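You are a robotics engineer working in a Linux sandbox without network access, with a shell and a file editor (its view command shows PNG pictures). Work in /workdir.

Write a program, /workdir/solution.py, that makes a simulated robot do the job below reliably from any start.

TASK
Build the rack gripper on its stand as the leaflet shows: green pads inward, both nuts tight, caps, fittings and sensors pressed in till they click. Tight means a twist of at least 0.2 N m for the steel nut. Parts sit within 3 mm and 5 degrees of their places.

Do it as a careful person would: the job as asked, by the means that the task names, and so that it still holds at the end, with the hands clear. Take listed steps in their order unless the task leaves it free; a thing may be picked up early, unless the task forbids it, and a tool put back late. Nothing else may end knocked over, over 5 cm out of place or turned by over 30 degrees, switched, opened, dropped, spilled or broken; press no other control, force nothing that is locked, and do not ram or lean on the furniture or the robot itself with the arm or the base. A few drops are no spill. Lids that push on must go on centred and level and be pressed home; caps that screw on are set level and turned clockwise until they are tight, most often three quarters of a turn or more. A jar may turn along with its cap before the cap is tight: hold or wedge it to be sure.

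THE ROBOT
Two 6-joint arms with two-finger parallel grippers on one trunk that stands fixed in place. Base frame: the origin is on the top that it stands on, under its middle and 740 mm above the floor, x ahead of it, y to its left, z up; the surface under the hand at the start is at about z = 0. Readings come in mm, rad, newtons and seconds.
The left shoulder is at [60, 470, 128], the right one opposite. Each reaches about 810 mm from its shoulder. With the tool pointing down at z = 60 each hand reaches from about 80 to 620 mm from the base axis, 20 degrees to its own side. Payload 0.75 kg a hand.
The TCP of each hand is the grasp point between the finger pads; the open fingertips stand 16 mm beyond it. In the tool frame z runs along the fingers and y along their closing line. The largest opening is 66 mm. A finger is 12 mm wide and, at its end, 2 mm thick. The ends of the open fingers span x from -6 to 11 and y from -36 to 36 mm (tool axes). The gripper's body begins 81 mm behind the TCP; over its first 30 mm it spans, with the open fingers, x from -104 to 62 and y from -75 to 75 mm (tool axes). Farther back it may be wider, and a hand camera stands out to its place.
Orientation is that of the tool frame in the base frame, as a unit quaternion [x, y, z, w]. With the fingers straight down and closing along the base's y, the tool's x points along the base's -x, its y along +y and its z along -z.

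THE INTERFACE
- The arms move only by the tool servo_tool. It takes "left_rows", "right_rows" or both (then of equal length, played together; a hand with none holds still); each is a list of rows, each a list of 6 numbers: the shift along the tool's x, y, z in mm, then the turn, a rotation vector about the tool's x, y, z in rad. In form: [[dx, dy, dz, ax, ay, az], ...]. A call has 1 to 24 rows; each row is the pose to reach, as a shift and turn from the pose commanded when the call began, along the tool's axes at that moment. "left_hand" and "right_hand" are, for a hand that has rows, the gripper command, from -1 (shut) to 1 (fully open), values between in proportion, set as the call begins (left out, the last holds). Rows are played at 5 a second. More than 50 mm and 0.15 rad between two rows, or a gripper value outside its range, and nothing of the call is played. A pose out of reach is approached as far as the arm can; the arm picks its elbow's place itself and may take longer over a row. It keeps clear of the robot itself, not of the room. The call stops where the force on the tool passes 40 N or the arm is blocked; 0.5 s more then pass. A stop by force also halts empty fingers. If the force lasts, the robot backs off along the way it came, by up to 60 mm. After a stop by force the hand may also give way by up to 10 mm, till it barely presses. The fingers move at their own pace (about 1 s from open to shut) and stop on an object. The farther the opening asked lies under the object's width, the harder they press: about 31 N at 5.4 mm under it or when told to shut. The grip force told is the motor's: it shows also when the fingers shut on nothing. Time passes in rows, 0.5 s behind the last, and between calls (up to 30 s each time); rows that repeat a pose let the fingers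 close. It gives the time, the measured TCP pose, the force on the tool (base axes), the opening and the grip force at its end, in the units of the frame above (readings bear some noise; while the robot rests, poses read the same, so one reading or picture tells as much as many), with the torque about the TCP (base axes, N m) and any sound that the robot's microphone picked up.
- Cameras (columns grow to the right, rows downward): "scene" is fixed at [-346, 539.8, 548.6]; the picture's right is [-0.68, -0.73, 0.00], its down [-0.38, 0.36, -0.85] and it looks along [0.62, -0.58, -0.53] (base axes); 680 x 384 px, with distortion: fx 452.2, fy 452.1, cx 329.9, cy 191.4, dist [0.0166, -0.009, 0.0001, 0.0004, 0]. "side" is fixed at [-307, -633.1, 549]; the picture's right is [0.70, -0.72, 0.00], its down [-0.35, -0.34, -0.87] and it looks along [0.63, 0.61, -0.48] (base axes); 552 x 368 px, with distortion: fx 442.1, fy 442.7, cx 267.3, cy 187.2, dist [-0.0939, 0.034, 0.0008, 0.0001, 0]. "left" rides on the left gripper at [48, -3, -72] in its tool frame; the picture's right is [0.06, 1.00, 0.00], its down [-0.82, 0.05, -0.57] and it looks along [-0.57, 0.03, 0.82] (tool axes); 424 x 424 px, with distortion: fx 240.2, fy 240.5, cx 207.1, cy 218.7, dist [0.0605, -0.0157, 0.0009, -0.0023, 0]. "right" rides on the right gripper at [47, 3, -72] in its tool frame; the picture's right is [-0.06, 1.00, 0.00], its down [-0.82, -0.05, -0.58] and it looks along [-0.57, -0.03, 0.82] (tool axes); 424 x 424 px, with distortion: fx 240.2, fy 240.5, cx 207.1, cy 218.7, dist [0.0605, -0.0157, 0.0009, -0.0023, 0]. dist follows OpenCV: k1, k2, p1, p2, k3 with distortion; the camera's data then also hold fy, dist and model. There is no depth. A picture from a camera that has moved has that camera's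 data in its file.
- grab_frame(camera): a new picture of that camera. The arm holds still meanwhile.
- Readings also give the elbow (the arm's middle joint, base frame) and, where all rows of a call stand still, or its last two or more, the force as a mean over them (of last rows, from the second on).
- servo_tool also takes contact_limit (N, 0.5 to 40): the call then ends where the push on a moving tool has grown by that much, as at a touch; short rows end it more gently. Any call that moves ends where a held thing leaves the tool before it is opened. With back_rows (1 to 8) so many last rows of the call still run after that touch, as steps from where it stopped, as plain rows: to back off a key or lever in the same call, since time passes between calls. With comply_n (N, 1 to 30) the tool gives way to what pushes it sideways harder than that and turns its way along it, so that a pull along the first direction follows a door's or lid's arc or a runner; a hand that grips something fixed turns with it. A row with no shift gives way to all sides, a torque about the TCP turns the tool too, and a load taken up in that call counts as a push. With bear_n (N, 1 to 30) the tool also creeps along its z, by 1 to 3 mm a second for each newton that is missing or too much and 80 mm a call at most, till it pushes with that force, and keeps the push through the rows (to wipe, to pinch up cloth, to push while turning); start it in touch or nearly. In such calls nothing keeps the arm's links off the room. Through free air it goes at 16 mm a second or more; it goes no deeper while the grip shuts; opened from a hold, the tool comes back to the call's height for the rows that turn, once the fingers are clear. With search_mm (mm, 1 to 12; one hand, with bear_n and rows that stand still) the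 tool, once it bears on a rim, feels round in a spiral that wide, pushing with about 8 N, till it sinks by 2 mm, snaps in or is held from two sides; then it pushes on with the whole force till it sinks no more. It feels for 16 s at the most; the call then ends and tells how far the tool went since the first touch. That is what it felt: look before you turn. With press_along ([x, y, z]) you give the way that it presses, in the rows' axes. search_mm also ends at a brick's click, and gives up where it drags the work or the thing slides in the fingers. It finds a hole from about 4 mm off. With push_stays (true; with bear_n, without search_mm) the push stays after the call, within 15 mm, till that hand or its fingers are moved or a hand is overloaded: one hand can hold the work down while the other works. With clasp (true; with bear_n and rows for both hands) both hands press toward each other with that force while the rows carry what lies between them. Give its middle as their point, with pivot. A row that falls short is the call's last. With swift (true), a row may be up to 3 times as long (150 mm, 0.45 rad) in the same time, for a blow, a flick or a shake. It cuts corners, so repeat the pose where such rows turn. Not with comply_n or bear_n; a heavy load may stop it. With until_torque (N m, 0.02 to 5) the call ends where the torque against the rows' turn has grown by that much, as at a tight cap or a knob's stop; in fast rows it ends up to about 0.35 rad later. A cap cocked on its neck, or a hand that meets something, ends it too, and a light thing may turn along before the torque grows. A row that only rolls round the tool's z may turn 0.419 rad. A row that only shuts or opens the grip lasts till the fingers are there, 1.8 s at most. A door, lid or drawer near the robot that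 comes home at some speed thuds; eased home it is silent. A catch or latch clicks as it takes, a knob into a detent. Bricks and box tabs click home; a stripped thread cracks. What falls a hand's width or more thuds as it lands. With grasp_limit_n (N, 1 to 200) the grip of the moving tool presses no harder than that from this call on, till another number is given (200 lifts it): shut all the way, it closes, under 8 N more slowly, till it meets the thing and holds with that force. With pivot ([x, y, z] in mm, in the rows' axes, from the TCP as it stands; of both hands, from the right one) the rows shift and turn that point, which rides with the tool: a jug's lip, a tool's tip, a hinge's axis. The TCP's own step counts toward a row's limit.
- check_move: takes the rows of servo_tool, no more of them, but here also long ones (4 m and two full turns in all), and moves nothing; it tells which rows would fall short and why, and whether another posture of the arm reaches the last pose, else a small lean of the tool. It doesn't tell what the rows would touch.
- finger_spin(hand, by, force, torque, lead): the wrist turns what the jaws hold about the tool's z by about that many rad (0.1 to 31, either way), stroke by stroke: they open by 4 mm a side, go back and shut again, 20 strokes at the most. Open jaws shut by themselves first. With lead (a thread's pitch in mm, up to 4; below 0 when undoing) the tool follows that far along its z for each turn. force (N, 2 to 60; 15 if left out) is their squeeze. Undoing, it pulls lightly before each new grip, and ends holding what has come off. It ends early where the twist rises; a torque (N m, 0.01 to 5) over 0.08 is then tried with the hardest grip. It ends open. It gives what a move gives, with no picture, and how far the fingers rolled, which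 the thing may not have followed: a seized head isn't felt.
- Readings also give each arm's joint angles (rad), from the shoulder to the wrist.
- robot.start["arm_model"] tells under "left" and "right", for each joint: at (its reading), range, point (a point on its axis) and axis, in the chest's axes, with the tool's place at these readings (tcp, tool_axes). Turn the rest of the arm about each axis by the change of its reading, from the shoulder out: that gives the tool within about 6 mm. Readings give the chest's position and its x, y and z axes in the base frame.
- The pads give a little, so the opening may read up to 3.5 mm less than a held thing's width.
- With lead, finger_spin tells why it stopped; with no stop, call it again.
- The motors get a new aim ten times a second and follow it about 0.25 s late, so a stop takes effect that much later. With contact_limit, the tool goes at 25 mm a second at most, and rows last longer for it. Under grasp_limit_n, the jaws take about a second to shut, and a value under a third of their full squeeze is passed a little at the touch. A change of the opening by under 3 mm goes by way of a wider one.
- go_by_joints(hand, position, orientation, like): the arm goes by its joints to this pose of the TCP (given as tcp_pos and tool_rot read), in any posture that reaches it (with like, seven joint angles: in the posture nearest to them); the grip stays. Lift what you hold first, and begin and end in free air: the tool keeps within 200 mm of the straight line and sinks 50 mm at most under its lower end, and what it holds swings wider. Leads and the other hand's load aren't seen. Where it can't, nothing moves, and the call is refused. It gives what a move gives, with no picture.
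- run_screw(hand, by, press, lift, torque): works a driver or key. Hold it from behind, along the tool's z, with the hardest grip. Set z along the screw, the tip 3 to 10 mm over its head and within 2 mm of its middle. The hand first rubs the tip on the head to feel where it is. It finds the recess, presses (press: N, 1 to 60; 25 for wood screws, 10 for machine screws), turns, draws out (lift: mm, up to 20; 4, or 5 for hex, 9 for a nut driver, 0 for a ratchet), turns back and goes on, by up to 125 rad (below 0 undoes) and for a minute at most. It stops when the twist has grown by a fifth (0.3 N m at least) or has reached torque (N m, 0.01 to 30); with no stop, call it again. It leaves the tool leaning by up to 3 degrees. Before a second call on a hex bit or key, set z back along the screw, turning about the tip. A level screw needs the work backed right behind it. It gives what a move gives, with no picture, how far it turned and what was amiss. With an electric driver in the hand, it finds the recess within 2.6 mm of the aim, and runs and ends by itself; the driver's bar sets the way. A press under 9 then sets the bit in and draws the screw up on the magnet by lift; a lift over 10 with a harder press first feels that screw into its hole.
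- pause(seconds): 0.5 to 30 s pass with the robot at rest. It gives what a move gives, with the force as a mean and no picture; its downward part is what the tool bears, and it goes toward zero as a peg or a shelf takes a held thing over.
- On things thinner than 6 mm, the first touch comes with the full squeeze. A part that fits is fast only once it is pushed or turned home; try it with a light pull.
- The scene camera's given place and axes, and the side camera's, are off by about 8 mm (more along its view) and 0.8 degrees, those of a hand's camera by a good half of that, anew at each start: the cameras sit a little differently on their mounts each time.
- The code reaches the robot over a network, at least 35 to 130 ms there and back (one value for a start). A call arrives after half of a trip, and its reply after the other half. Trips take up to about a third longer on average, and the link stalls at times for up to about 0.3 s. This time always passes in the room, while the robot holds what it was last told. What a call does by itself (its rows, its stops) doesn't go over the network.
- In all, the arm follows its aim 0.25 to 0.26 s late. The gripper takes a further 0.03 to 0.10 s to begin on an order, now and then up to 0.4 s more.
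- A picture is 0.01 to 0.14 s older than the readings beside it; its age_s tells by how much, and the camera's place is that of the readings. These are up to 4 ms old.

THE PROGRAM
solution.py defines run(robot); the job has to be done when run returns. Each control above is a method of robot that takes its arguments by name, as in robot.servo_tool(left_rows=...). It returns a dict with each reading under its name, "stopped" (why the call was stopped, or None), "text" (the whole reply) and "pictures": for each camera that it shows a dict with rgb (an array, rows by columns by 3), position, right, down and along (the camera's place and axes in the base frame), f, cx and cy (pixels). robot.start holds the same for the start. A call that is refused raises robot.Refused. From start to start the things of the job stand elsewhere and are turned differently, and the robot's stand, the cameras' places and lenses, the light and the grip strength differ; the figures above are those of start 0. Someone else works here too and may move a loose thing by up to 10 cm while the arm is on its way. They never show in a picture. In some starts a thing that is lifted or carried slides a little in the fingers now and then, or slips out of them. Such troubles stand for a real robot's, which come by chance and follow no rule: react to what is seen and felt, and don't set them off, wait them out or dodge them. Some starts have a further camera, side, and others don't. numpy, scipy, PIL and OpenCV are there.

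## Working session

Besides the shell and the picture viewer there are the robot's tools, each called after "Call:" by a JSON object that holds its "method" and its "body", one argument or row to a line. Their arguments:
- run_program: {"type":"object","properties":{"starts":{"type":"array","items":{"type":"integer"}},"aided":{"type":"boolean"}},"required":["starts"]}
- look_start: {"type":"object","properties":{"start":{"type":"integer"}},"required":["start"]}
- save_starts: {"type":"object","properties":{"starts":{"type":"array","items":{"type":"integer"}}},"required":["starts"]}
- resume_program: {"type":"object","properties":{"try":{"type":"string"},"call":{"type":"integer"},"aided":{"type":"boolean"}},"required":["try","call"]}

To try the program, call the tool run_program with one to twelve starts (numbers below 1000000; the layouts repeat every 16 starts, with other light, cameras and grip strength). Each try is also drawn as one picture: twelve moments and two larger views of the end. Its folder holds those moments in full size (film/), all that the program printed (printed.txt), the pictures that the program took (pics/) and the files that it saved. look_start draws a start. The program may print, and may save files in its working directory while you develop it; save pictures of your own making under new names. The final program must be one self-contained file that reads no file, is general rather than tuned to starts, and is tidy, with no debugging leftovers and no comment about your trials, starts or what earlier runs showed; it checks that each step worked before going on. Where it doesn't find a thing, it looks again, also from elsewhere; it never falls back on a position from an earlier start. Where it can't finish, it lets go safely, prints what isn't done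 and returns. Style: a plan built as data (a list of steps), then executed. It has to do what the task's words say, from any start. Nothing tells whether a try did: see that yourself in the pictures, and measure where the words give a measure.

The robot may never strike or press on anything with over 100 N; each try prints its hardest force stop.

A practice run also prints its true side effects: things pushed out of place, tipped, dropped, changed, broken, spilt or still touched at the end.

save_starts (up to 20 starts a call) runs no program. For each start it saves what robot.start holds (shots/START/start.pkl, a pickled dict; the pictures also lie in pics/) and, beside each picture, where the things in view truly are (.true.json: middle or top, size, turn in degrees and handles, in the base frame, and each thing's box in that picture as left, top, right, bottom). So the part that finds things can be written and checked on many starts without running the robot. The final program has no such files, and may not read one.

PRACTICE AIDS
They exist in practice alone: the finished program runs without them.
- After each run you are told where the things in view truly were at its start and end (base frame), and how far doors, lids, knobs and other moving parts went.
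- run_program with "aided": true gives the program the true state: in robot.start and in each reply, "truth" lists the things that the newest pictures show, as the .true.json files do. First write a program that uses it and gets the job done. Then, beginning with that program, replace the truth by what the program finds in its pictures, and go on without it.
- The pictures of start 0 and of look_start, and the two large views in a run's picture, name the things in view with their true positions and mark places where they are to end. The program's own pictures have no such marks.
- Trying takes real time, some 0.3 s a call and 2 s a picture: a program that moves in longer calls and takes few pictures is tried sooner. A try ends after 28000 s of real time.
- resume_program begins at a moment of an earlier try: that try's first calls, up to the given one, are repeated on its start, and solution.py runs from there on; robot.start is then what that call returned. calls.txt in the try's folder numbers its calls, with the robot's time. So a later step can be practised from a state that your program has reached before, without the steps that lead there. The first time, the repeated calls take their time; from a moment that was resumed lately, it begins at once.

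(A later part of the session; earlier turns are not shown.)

```bash
cd /workdir/dev; cat go.sh mk.sh dbg.py cfg.py x4.py fake.py env.py brief.sh sh.sh sv.py t9.py t10.py off.py
```

```text
#!/bin/sh
# go.sh RESUME UPTO [extra modules]
cd /workdir/dev; r=$1; u=$2; shift; shift
if [ "$r" = - ]; then echo "RESUME=None; UPTO=$u" > cfg.py; else echo "RESUME='/workdir/runs/$r'; UPTO=$u" > cfg.py; fi
./mk.sh core shape view parts arm calib room bench seek survey grasp work plan dbg cfg x4 "$@"
#!/bin/sh
cd /workdir/dev; out=/workdir/solution.py; : > $out
for f in "$@"; do cat $f.py >> $out; done; python3 -m py_compile $out && wc -l $out


import pickle, time
np.set_printoptions(precision=2, suppress=True, linewidth=170)
def note(tag, arm=None, **kw):
    e = dict(tag=tag, **kw)
    if arm is not None: e.update(side=arm.side, q=arm.joints.copy(), aim=arm.aim.copy(), F=arm.force, M=arm.torque, opening=arm.opening, time=arm.reply['time'], text=tail(arm.reply), truth=arm.reply.get('truth'), tool=arm.tool(), n=getattr(arm.robot, 'n', 0))
    with open('log.pkl', 'ab') as f: pickle.dump(e, f)
def say(*a):
    with open('say.txt', 'a') as f: print(*a, file=f)
class Counted:
    def __init__(s, robot): s.r = robot; s.n = 0; s.start = robot.start; s.Refused = robot.Refused; s.last = robot.start; s.truth = None
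    def __getattr__(s, name):
        f = getattr(s.r, name)
        def call(**kw):
            s.n += 1; rep = f(**kw)
            if 'time' in rep: s.last = rep
            if 'heard' in rep['text']: say('      HEARD', s.n, name, re.findall('heard.*', rep['text']))
            if 'truth' in rep: s.truth = rep['truth']
            return rep
        return call
NAMES = {'wrist plate': 'PLATE', 'gripper housing': 'HOUSING', 'brass pinion': 'PINION', 'gripper cover': 'COVER', 'toothed jaw': 'JAW', 'gripper finger': 'FINGER', 'steel nut': 'NUT', 'finger cap': 'CAP', 'air fitting': 'FITTING', 'jaw sensor': 'SENSOR'}
def consts(): return {k: v for k, v in globals().items() if k.isupper() and isinstance(v, (Kind, Shape))}
def dump(obj, f):
    table = {id(v): k for k, v in consts().items()}
    class P(pickle.Pickler):
        def persistent_id(s, o):
            if isinstance(o, Counted): return ('robot',)
            if isinstance(o, type) and o.__name__ in globals() and globals()[o.__name__] is o: return ('name', o.__name__)
            if id(o) in table: return ('name', table[id(o)])
    P(f).dump(obj)
def load(f, robot=None):
    class U(pickle.Unpickler):
        def persistent_load(s, p): return robot if p[0] == 'robot' else globals()[p[1]]
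    return U(f).load()
def checkpoint(bench, name):
    with open(f'cp_{bench.robot.n}.pkl', 'wb') as f: dump((bench.robot.n, bench), f)
    say('== checkpoint', name, 'call', bench.robot.n, 'time', bench.robot.last['time'])
def restore(robot, path):
    n, bench = load(open(path, 'rb'), robot); robot.n = n
    for a in bench.arms:
        if not hasattr(bench, 'sounds'): bench.sounds = []
        a.sounds = bench.sounds; a.adrift = getattr(a, 'adrift', False)
    return bench
def tail(reply): return ' | '.join(l for l in reply['text'].split('\n') if not l.startswith(('left_', 'right_', 'chest', 'time', 'truth', 'left joints', 'right joints')))[:500]
_play = Arm.play
def play(self, rows, opening=None, **o):
    q0, a0 = self.joints.copy(), self.aim.copy(); ok = _play(self, rows, opening, **o)
    o = {k: v for k, v in o.items() if 'rows' not in k}
    note('play', self, q0=q0, aim0=a0, rows=np.array(rows), options=o, ok=ok)
    say(f' {self.robot.n} {self.side[0]} rows {len(rows)}', '' if opening is None else f'open {opening:.0f}', {k: v for k, v in o.items() if k != 'press_along'} or '', 'pad', np.round(carry(self.tool(), PAD), 1), 'lag', np.round((self.joints - self.aim) * 1e3).astype(int), 'F', self.force, f'w {self.opening}', tail(self.reply))
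    return ok
Arm.play = play
_picture = Arm.picture
def picture(self):
    pic = _picture(self); self.robot.pic = pic; note('pic', self, pic=pic, mount=self.mount, truth2=getattr(self.robot, 'truth', None)); return pic
Arm.picture = picture
_find = Bench.find
def find(self, shot, thing, slack=0.0):
    seen = self.tracker.expect(shot, thing)[0]; m = _find(self, shot, thing, slack); d = difference(seen, m.frame)
    scr = self.screens(shot, thing)
    note('match', n=self.robot.n, kind=thing.kind.name, frame=m.frame, seen=seen, score=m.score, count=m.count, held=thing.carrier is not None, pixels=shot.edges(thing.kind.shape, m.frame, scr)[1].astype(np.float32), screens=[([k for k, v in consts().items() if getattr(v, 'shape', v) is s][0], f, g) for s, f, g in scr], free=np.packbits(shot.free))
    if m.count: say(f'   {self.robot.n} see {thing.kind.name}{" held" if thing.carrier else ""}{" wide" * (np.ndim(slack) > 0)} {m.score:.2f} n{m.count}', np.round(d[:3], 1), np.round(np.degrees(d[3:]), 1))
    return m
Bench.find = find
RESUME=None; UPTO=30
def truth(b, step, everywhere=False):
    if 'truth' not in b.robot.start: return
    b.robot.grab_frame(camera='scene'); T = b.robot.truth; origin = b.built['stand'].frame @ upright(0, 0, 0, 180)
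    for t in T:
        if t['name'] in ('wrist plate', 'gripper housing') and t['centre'][2] > 36 and not t['tilt']: origin = upright(*t['centre'][:2], 0, -90 + wrap(t['yaw'] + 90, 180))
    back = np.eye(4) if everywhere else inverse(origin)
    say('   TRUTH', [(np.round(carry(back, t['centre']), 1).tolist(), t['yaw'], t['tilt']) for t in T if NAMES.get(t['name']) and globals()[NAMES[t['name']]] is step.kind and (everywhere or t['centre'][2] > 36 + 8 * (step.kind is FINGER))])
# kinematic dry run of the motion code against a checkpoint: catches plain coding errors
exec(open('/workdir/dev/off.py').read())
b=loadcp('026_start109/cp_1025.pkl')
class R:
    Refused=KeyError
    def __getattr__(s,n): return lambda **k: None
for a in b.arms:
    def play(rows,opening=None,a=a,**o):
        for k in range(0,len(rows),24):
            F=[a.read_pose(q) for q in [a.aim]+list(rows[k:k+24])]; d=np.array([difference(x,y) for x,y in zip(F,F[1:])])
            print('  rows',len(d),np.linalg.norm(d[:,:3],axis=1).max().round(1),np.linalg.norm(d[:,3:],axis=1).max().round(3)); a.aim=rows[k:k+24][-1]
        a.joints=a.aim.copy(); return True
    a.play=play; a.adrift=False
a=b.arms[1]; print(b.room_to_open(a,b.built['right cap'])); a.rise(50); b.move(a,pose((400,-300,100),tool_down(30))); b.park(a); b.park(a)
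import re, os, pickle, time, json, glob, sys
os.environ.setdefault('OPENBLAS_NUM_THREADS','1')
for _f in ('core','shape','view','parts','arm','calib','room','bench','seek','survey','grasp','work','plan'): exec(open(f'/workdir/dev/{_f}.py').read())
say=print
np.set_printoptions(precision=2,suppress=True,linewidth=170)
def campose(p):
    R=np.array([p['right'],p['down'],p['along']],float).T; u,s,vt=np.linalg.svd(R); return pose(p['position'],u@vt)
def roughmask(v,side,g=8):
    m=np.zeros(v.free.shape,np.uint8)
    a={'left':[[(128,165),(132,200),(30,424),(0,424),(0,200)],[(283,172),(279,206),(360,424),(424,424),(424,216)]],
       'right':[[(120,160),(125,192),(25,424),(0,424),(0,198)],[(290,152),(286,194),(375,424),(424,424),(424,200)]]}[side]
    for q in a: cv2.fillPoly(m,[np.array(q)],1)
    v.free&=cv2.dilate(m,np.ones((2*g+1,2*g+1),np.uint8))==0
def draw(v,items,sc=2,flip=True):
    a=cv2.resize(np.clip(v.rgb,0,255).astype(np.uint8)[:,:,::-1],None,fx=sc,fy=sc,interpolation=cv2.INTER_CUBIC)
    for k,it in enumerate(items):
        _,uv,n=v.edges(*it)
        for u in uv: cv2.circle(a,tuple(np.round((u+0.5)*sc-0.5).astype(int)),1 if sc>=2 else 0,[(0,255,0),(255,0,255),(0,255,255),(0,0,255),(255,255,0)][k%5],-1)
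    return np.ascontiguousarray(a[::-1,::-1]) if flip else a
def grid(ims,out,cols=3,labels=None):
    H=max(a.shape[0] for a in ims);W=max(a.shape[1] for a in ims); rows=(len(ims)+cols-1)//cols
    M=np.zeros((H*rows,W*cols,3),np.uint8)
    for i,a in enumerate(ims):
        a=np.ascontiguousarray(a)
        if labels is not None: cv2.putText(a,str(labels[i]),(3,14),0,0.5,(0,255,255),1)
        M[i//cols*H:i//cols*H+a.shape[0],i%cols*W:i%cols*W+a.shape[1]]=a
    cv2.imwrite(out,M)
def readlog(path):
    out=[]
    with open(path,'rb') as f:
        while True:
            try: out.append(pickle.load(f))
            except EOFError: return out
def loadcp(path):
    class U(pickle.Unpickler):
        def persistent_load(s, p): return None if p[0] == 'robot' else globals()[p[1]]
        def find_class(s, m, n): return globals()[n] if n in globals() and m.startswith('<') else super().find_class(m, n)
    return U(open('/workdir/runs/'+path,'rb')).load()[1]
#!/bin/sh
# brief.sh run [from-pattern]
f=$(ls -d /workdir/runs/$1* | head -1)/say.txt
sed -n "/${2:-.}/,\$p" $f | grep -E "^#####|TROUBLE|^   TRUTH|^way|again|set down|== checkpoint trouble" | python3 -c "
import sys,re
out=''
for l in sys.stdin:
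    l=re.sub(r'(\d+\.\d)\d+',r'\1',l.strip()); l=re.sub(r'\.0\b','',l); l=re.sub(r' +',' ',l).replace('== checkpoint trouble','cp').replace(', ',',')
    out+=('\n'+l[6:]) if l.startswith('#####') else ' | '+l
print(out)" | cut -c1-${3:-900}
#!/bin/sh
# sh.sh run [from-pattern] : compact log without plain moves
f=$(ls -d /workdir/runs/$1* | head -1)/say.txt
sed -n "/${2:-.}/,\$p" $f | sed "s/stops so far: [0-9]*, the hardest at [0-9]* N//" | grep -v "rows [0-9]*   pad .* w [0-9.]* $" | sed 's/ lag \[[^]]*\]//; s/the commanded pose is now the measured one//; s/the [a-z]* tool went since the first touch/went/; s/stopped in row [0-9]* ([a-z]* hand)//' | cut -c1-${3:-210}
# sv.py run n1 n2 ... : pictures with matches; options: -z zoom crop around the finger tips, -r raw
exec(open('/workdir/dev/env.py').read())
args=[a for a in sys.argv[1:] if not a.startswith('-')]; opts=[a for a in sys.argv[1:] if a.startswith('-')]
run=glob.glob('/workdir/runs/'+args[0]+'*')[0]; L=readlog(run+'/log.pkl'); ims=[]; labs=[]
pics=[e for e in L if e['tag']=='pic']
want=[pics[-int(a[1:])]['n'] if a[0]=='l' else int(a) for a in args[1:]]
for n in want:
    p=[e for e in pics if e['n']==n][0]; v=View(p['pic']); sc=4 if '-z' in opts else 2 if len(want)<=2 else 1.25
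    a=cv2.resize(np.clip(v.rgb,0,255).astype(np.uint8)[:,:,::-1],None,fx=sc,fy=sc,interpolation=cv2.INTER_CUBIC)
    if '-g' in opts: a=(255*(a/255.)**0.6).astype(np.uint8)
    if '-r' not in opts:
        for k,m in enumerate(e for e in L if e['tag']=='match' and e['n']==n):
            for u in m['pixels']: cv2.circle(a,tuple(np.round((u+0.5)*sc-0.5).astype(int)),1 if sc>=2 else 0,[(0,255,0),(255,0,255),(0,255,255),(0,0,255),(255,255,0)][k%5],-1)
    if '-z' in opts: a=a[90*4:240*4,132*4:282*4]
    ims.append(np.ascontiguousarray(a[::-1,::-1])); labs.append(n)
grid(ims,'/workdir/v/o.png',2 if len(ims) in (2,4) else min(3,len(ims)),labs)
exec(open('/workdir/dev/off.py').read())
def report(run,show=False):
    b=loadcp(sorted(glob.glob(f'/workdir/runs/{run}/cp_*.pkl'),key=lambda p:int(p.split('_')[-1][:-4]))[0][14:]); m=Map(b.glances); st=int(run.split('start')[1]); b.loose=[]
    T=truth_of(st); t=time.time(); res=[]
    for kind,n in KIT.items():
        f=candidates(b,m,kind); res.append((kind,n,f))
        for _,fr in f[:n]: b.loose.append(Thing(kind)); b.loose[-1].frame=fr
    near=lambda kind,fr: min([u for u in T if globals()[NAMES[u['name']]] is kind],key=lambda u:norm(fr[:2,3]-u['centre'][:2]))
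    sh=np.median([fr[:2,3]-near(k,fr)['centre'][:2] for k,n,f in res for _,fr in f[:n]],0); out=[]
    for kind,n,f in res:
        o=kind.name[:3]
        for s,fr in f[:n]:
            u=near(kind,fr); e=norm(fr[:2,3]-u['centre'][:2]-sh); dy=wrap(yaw_of(fr)-u['yaw'],360/kind.repeats) if kind.repeats else 0
            o+=f' {s*100:.0f}'+'^'*int(fr[2,3]>0)+(f'[BAD {e:.0f} {dy:.0f} @{fr[0,3]:.0f},{fr[1,3]:.0f}]' if e>12 or abs(dy)>10 else '')
        out.append(o+(f'/{f[n][0]*100:.0f}' if len(f)>n else '/-' if len(f)==n else ' MISSING'))
    print(st,f'{time.time()-t:.1f}s',sh.round(),'|'.join(out),flush=True); H=m.clutter(b.bodies())
    hull=cv2.resize(cv2.applyColorMap(np.uint8((H.gaps==0).sum(2)*17),cv2.COLORMAP_JET)[::-1,::-1],None,fx=3,fy=3,interpolation=0)
    if show: grid([cv2.cvtColor(np.uint8(255*m.layer(c,h)).T[::-1,::-1].copy(),cv2.COLOR_GRAY2BGR) for c,h in [('table',0),('plain',10)]]+[hull],'/workdir/v/o.png',3)
for r in sys.argv[1:]: report(r,len(sys.argv)==2)
exec(open('/workdir/dev/env.py').read())
def why(b, part, leans=STEEP_LEANS):
    kind=part.kind; bodies=b.bodies(part)
    print(kind.name, part.frame[:3,3], yaw_of(part.frame), [(o.kind.name, np.round(o.frame[:2,3]).tolist()) for o in b.loose if o is not part and norm(o.frame[:2,3]-part.frame[:2,3])<110], 'stand', b.built['stand'].frame[:2,3])
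    for arm in b.arms:
      if norm(part.frame[:2,3]-arm.shoulder[:2])>760: continue
      for yaw in (0,180) if kind.repeats else range(0,360,45):
        out=[]
        for lean in sorted(leans):
            g=grasp_frame(kind,yaw,lean); tool=part.frame@g
            own=clearance(carry(g,PALM_SKIN),[(kind.shape,pose())])
            q=arm.solve(tool); 
            if not (arm.reaches(tool) and arm.reaches(raised(tool,15))): out.append(f'{lean}:R{np.flatnonzero((q<JOINT_LOW)|(q>JOINT_HIGH)).tolist()}'); continue
            f=np.concatenate(both_fingers(FINGER_SKIN,opening_for(kind,16)))
            tips=clearance(swept(carry(tool,f[f[:,2]>0]),15),bodies,8); hand=clearance(swept(carry(tool,np.r_[f[f[:,2]<=0],PALM_SKIN]),35),bodies,16)
            out.append(f'{lean}:o{own:.0f}t{tips:.0f}h{hand:.0f}')
        print(' ',arm.side,yaw,' '.join(out))
for cp,kind in (('027_start117/cp_851.pkl',FINGER),('027_start120/cp_820.pkl',FINGER),('027_start119/cp_527.pkl',JAW),('027_start121/cp_580.pkl',NUT),('027_start122/cp_351.pkl',JAW)):
    b=loadcp(cp); print(cp)
    for p in b.loose:
        if p.kind is kind: why(b,p)
exec(open('/workdir/dev/env.py').read())
NAMES = {'wrist plate': 'PLATE', 'gripper housing': 'HOUSING', 'brass pinion': 'PINION', 'gripper cover': 'COVER', 'toothed jaw': 'JAW', 'gripper finger': 'FINGER', 'steel nut': 'NUT', 'finger cap': 'CAP', 'air fitting': 'FITTING', 'jaw sensor': 'SENSOR'}
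def truth_of(st):
    out={}
    for f in glob.glob(f'/workdir/shots/{st%16}/pics/*.true.json'):
        t=json.load(open(f)); t=t['things'] if isinstance(t,dict) else t
        for u in t: out[(u['name'],tuple(u['centre']))]=u
    return list(out.values())
class Fake:
    def __init__(s,start): s.start=start
```

View /workdir/start0/pics/000_scene.png

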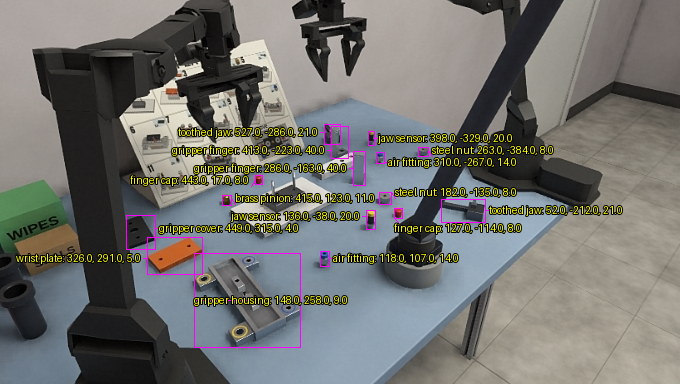

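```bash
cd /workdir; ls runs | tail -30; for s in 113 116; do dev/brief.sh 027_start$s . 260; done
```

```text
014_start0
015_start0
016_start0
017_start0
018_start0
019_start0
020_start0
021_start0
022_start0
023_start0
024_start101
024_start106
024_start108
024_start109
024_start110
024_start99
025_start109
026_start109
027_start113
027_start114
027_start115
027_start116
027_start117
027_start118
027_start119
027_start120
027_start121
027_start122
027_start123
027_start124

mount the wrist plate | way True left 2 lean 0 yaw -88.7 [298. 374. 0.] [318.3 47.2 33.9] | TRUTH [([0,0,39],90,0)]
mount the housing | way True left 2.3 lean 0 yaw 91.2 [138. 274. 0.] [318.7 47.1 43.9] | 199 l rows 3 {'bear_n': 12,'search_mm': 3} pad [319. 45.1 56.4] lag [0 0 0 0 0 0] F [ 1.3 -1.5 1.5] w 51.8 the left tool went since the first touch: [1.2,-1.4,-22.8] | sto
mount the pinion | way True right 6.2 lean 19.9 yaw -88.7 [ 546. -236. 0.] [318.5 46.5 52.7] | TRUTH [([0,1,63],168,0)]
mount the left jaw | way True left 2.3 lean 0 yaw 91.3 [179.8 45.3 0. ] [318.3 70 53.3] | TRUTH [([-22,0,73],90,0)]
mount the right jaw | way True right 2.2 lean 0 yaw 91.3 [ 236.8 -177.7 0. ] [319.4 22.9 53.3] | TRUTH [([-22,0,73],90,0),([24,1,73],-90,0)]
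centre the left jaw | TRUTH [([-22,0,73],90,0),([24,1,73],-90,0)] | TRUTH [([-23,-1,73],90,0),([24,0,73],-90,0)] | TRUTH [([-23,-1,73],90,0),([24,0,73],-90,0)]
centre the right jaw | TRUTH [([-23,-1,73],90,0),([24,0,73],-90,0)] | TRUTH [([-23,-1,73],90,0),([24,0,73],-90,0)]
mount the cover | way True left 2.3 lean 0 yaw -88.7 [390. 230. 0.] [317.9 46.7 61.8] | 431 l rows 3 {'bear_n': 12,'search_mm': 3} pad [318.2 46.8 68.7] lag [0 0 0 0 0 0] F [-1.3 2. 2.4] w 50.9 the left tool went since the first touch: [-0.4,-0.4,-4.6] | stopp
screw on the left nut | way True left 2.4 lean 0 yaw -88.7 [102. -38. 0.] [317.6 74.5 69.8] | TRUTH [([-28,-1,78],8,0)]
screw on the right nut | way True right 4.6 lean 0 yaw -73.7 [ 450. -418. 0.] [318.7 18.6 69.8] | TRUTH [([-29,-1,78],8,0),([27,-1,78],-90,0)]
mount the left finger | way False right 7.5 lean 0 yaw 0 [ 112.8 -274.6 0. ] [150. -40. 0.] | set down | TRUTH [([445,-158,40],89,0),([146,-41,40],-1,0)] | way True left 3.4 lean 0 yaw 90.6 [151 -38.9 0] [316.5 114.4 75] | TRUTH [([-69,-2,113],91,0)]
mount the right finger | way False right 18.3 lean 29.9 yaw 180 [ 450.7 -147 0. ] [150. 40. 0.] | set down | TRUTH [([147,38,40],179,0),([314,108,113],91,0)] | way True left 4.1 lean 10 yaw -89.1 [149.3 40.7 0. ] [319.6 -22.6 74.9] | TRUTH [([68,0,113],-90,0)]
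press in the left cap | way True left 6.5 lean 19.9 yaw 91.9 [460. 10. 0.] [315.9 106.2 84.3] | 934 l rows 3 {'bear_n': 22,'search_mm': 3} pad [315.9 108.5 91.9] lag [0 0 0 0 0 0] F [ 2. -5. 4.4] w 14.4 the left tool went since the first touch: [-0.3,2.1,-8.8]
press in the right cap | way True right 8.1 lean 0 yaw -88.5 [ 436. -274. 0.] [319.7 -14.3 84.4] | 982 r rows 3 {'bear_n': 22,'search_mm': 3} pad [318.9 -15.2 90. ] lag [0 0 0 0 0 0] F [3.3 5.8 5.2] w 14.7 the right tool went since the first touch: [-0.9,-3.9,
centre the left jaw | TRUTH [([-24,-1,72],90,0),([24,-1,72],-90,0)] | TRUTH [([-24,-1,72],90,0),([24,-1,72],-90,0)]
centre the right jaw | TROUBLE the finger is not where it was | TRUTH [([315,15,72],-90,0)] | cp call 999 time 1444.7 | TROUBLE the finger is not where it was | TRUTH [([315,15,72],-90,0)] | cp call 1003 time 1448.9 | TROUBLE the finger is not where it was | T
press in the left fitting | way True left 3.6 lean 10 yaw 1.3 [432. 64. 0.] [274.3 114.9 49.4] | 1048 l rows 3 {'bear_n': 22,'search_mm': 3} pad [275.8 115.1 63.2] lag [0 0 0 0 0 0] F [-1.1 1.3 3. ] w 15.2 the left tool went since the first touch: [1,0.3,-6.9]
press in the right fitting | way True right 3.6 lean 10 yaw 1.3 [ 394. -272.7 -0] [277.2 -24.5 49.3] | 1196 r rows 3 {'bear_n': 22,'search_mm': 3} pad [278. -24.9 63.5] lag [0 0 0 0 0 0] F [ -3.7 -10.2 -2.8] w 15.5 the right tool went since the first touch: [0
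press in the left sensor | way False right 6.8 lean 0 yaw 0 [ 316. -406. 0.] [150. -40. 0.] | set down | TRUTH [([415,-94,20],58,0),([145,-41,20],-31,0)] | way True left 2.8 lean 10 yaw -178.6 [149.5 -38.3 -0] [357.9 117 47.4] | 1276 l rows 3 {'bear_n': 22,'se
press in the right sensor | way True right 5.2 lean 10 yaw 166.3 [420.2 -83.8 -0] [361.1 -22.8 47.4] | 1336 r rows 3 {'bear_n': 22,'search_mm': 3} pad [360.6 -23. 68.9] lag [0 0 0 0 0 0] F [-1.1 -1.2 -2. ] w 11.5 the right tool went since the first touch: [0.5

mount the wrist plate | way True left 3 lean 10 yaw -89.6 [430. 170. 0.] [313.3 -5.9 34. ] | 167 l rows 3 {'bear_n': 12,'search_mm': 3} pad [313. -5.7 40.4] lag [0 0 0 0 0 0] F [-1.8 4.4 -1.7] w 49.2 the left tool went since the first touch: [-1.4,0.1,-33.6] |
mount the housing | way True left 2.9 lean 0 yaw 90.3 [102. 282. 0.] [313.3 -5.9 43.9] | TRUTH [([0,0,53],-90,0)]
mount the pinion | way True right 2 lean 0 yaw 90.3 [ 420. -178. 0.] [313.4 -6.3 52.7] | TRUTH [([-1,0,63],-165,0)]
mount the left jaw | way True right 4.2 lean 10 yaw 90.4 [ 169.4 -210.5 0. ] [313.6 17.4 53.1] | TRUTH [([-23,1,73],90,0)]
mount the right jaw | way True right 2.2 lean 0 yaw 90.4 [ 297.4 -245.1 0. ] [314.1 -29.5 53.2] | TRUTH [([-23,1,73],90,0),([25,1,73],-90,0)]
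centre the left jaw | TRUTH [([-23,1,73],90,0),([25,1,73],-90,0)] | TRUTH [([-23,1,73],90,0),([25,1,73],-90,0)]
centre the right jaw | TRUTH [([-23,1,73],90,0),([25,1,73],-90,0)] | TRUTH [([-23,1,73],90,0),([25,1,73],-90,0)]
mount the cover | way True left 2.9 lean 10 yaw -89.6 [310. 206. 0.] [313.6 -5.5 61.8] | TRUTH [([-1,-1,66],90,0)]
screw on the left nut | way True right 4.5 lean 0 yaw 75.3 [ 274. -432. 0.] [313.5 22.3 69.8] | TRUTH [([-28,-1,78],96,0)]
screw on the right nut | way True right 3.1 lean 0 yaw -59.6 [ 136. -346. 0.] [313.8 -33.6 69.8] | TRUTH [([-28,-1,78],96,0),([28,-1,78],-13,0)]
mount the left finger | way True right 6.3 lean 19.9 yaw 89.9 [425.2 -15 0. ] [313.9 62.2 74.2] | TROUBLE the right arm was stopped on its way | TRUTH [([414,28,20],-47,90),([449,-354,40],1,0)] | cp call 719 time 1047.6 | way True right 6.3 lean 19.9 yaw 90 [ 
mount the right finger | way False left 16.9 lean 29.9 yaw -135 [493.2 191 0. ] [110. -80. 0.] | TROUBLE the finger is not where it was | TRUTH [([414,28,20],-47,90),([316,59,113],89,0)] | cp call 886 time 1324.6 | again finger 0.6 [496.5 191.1 0. ] -102 | way
```

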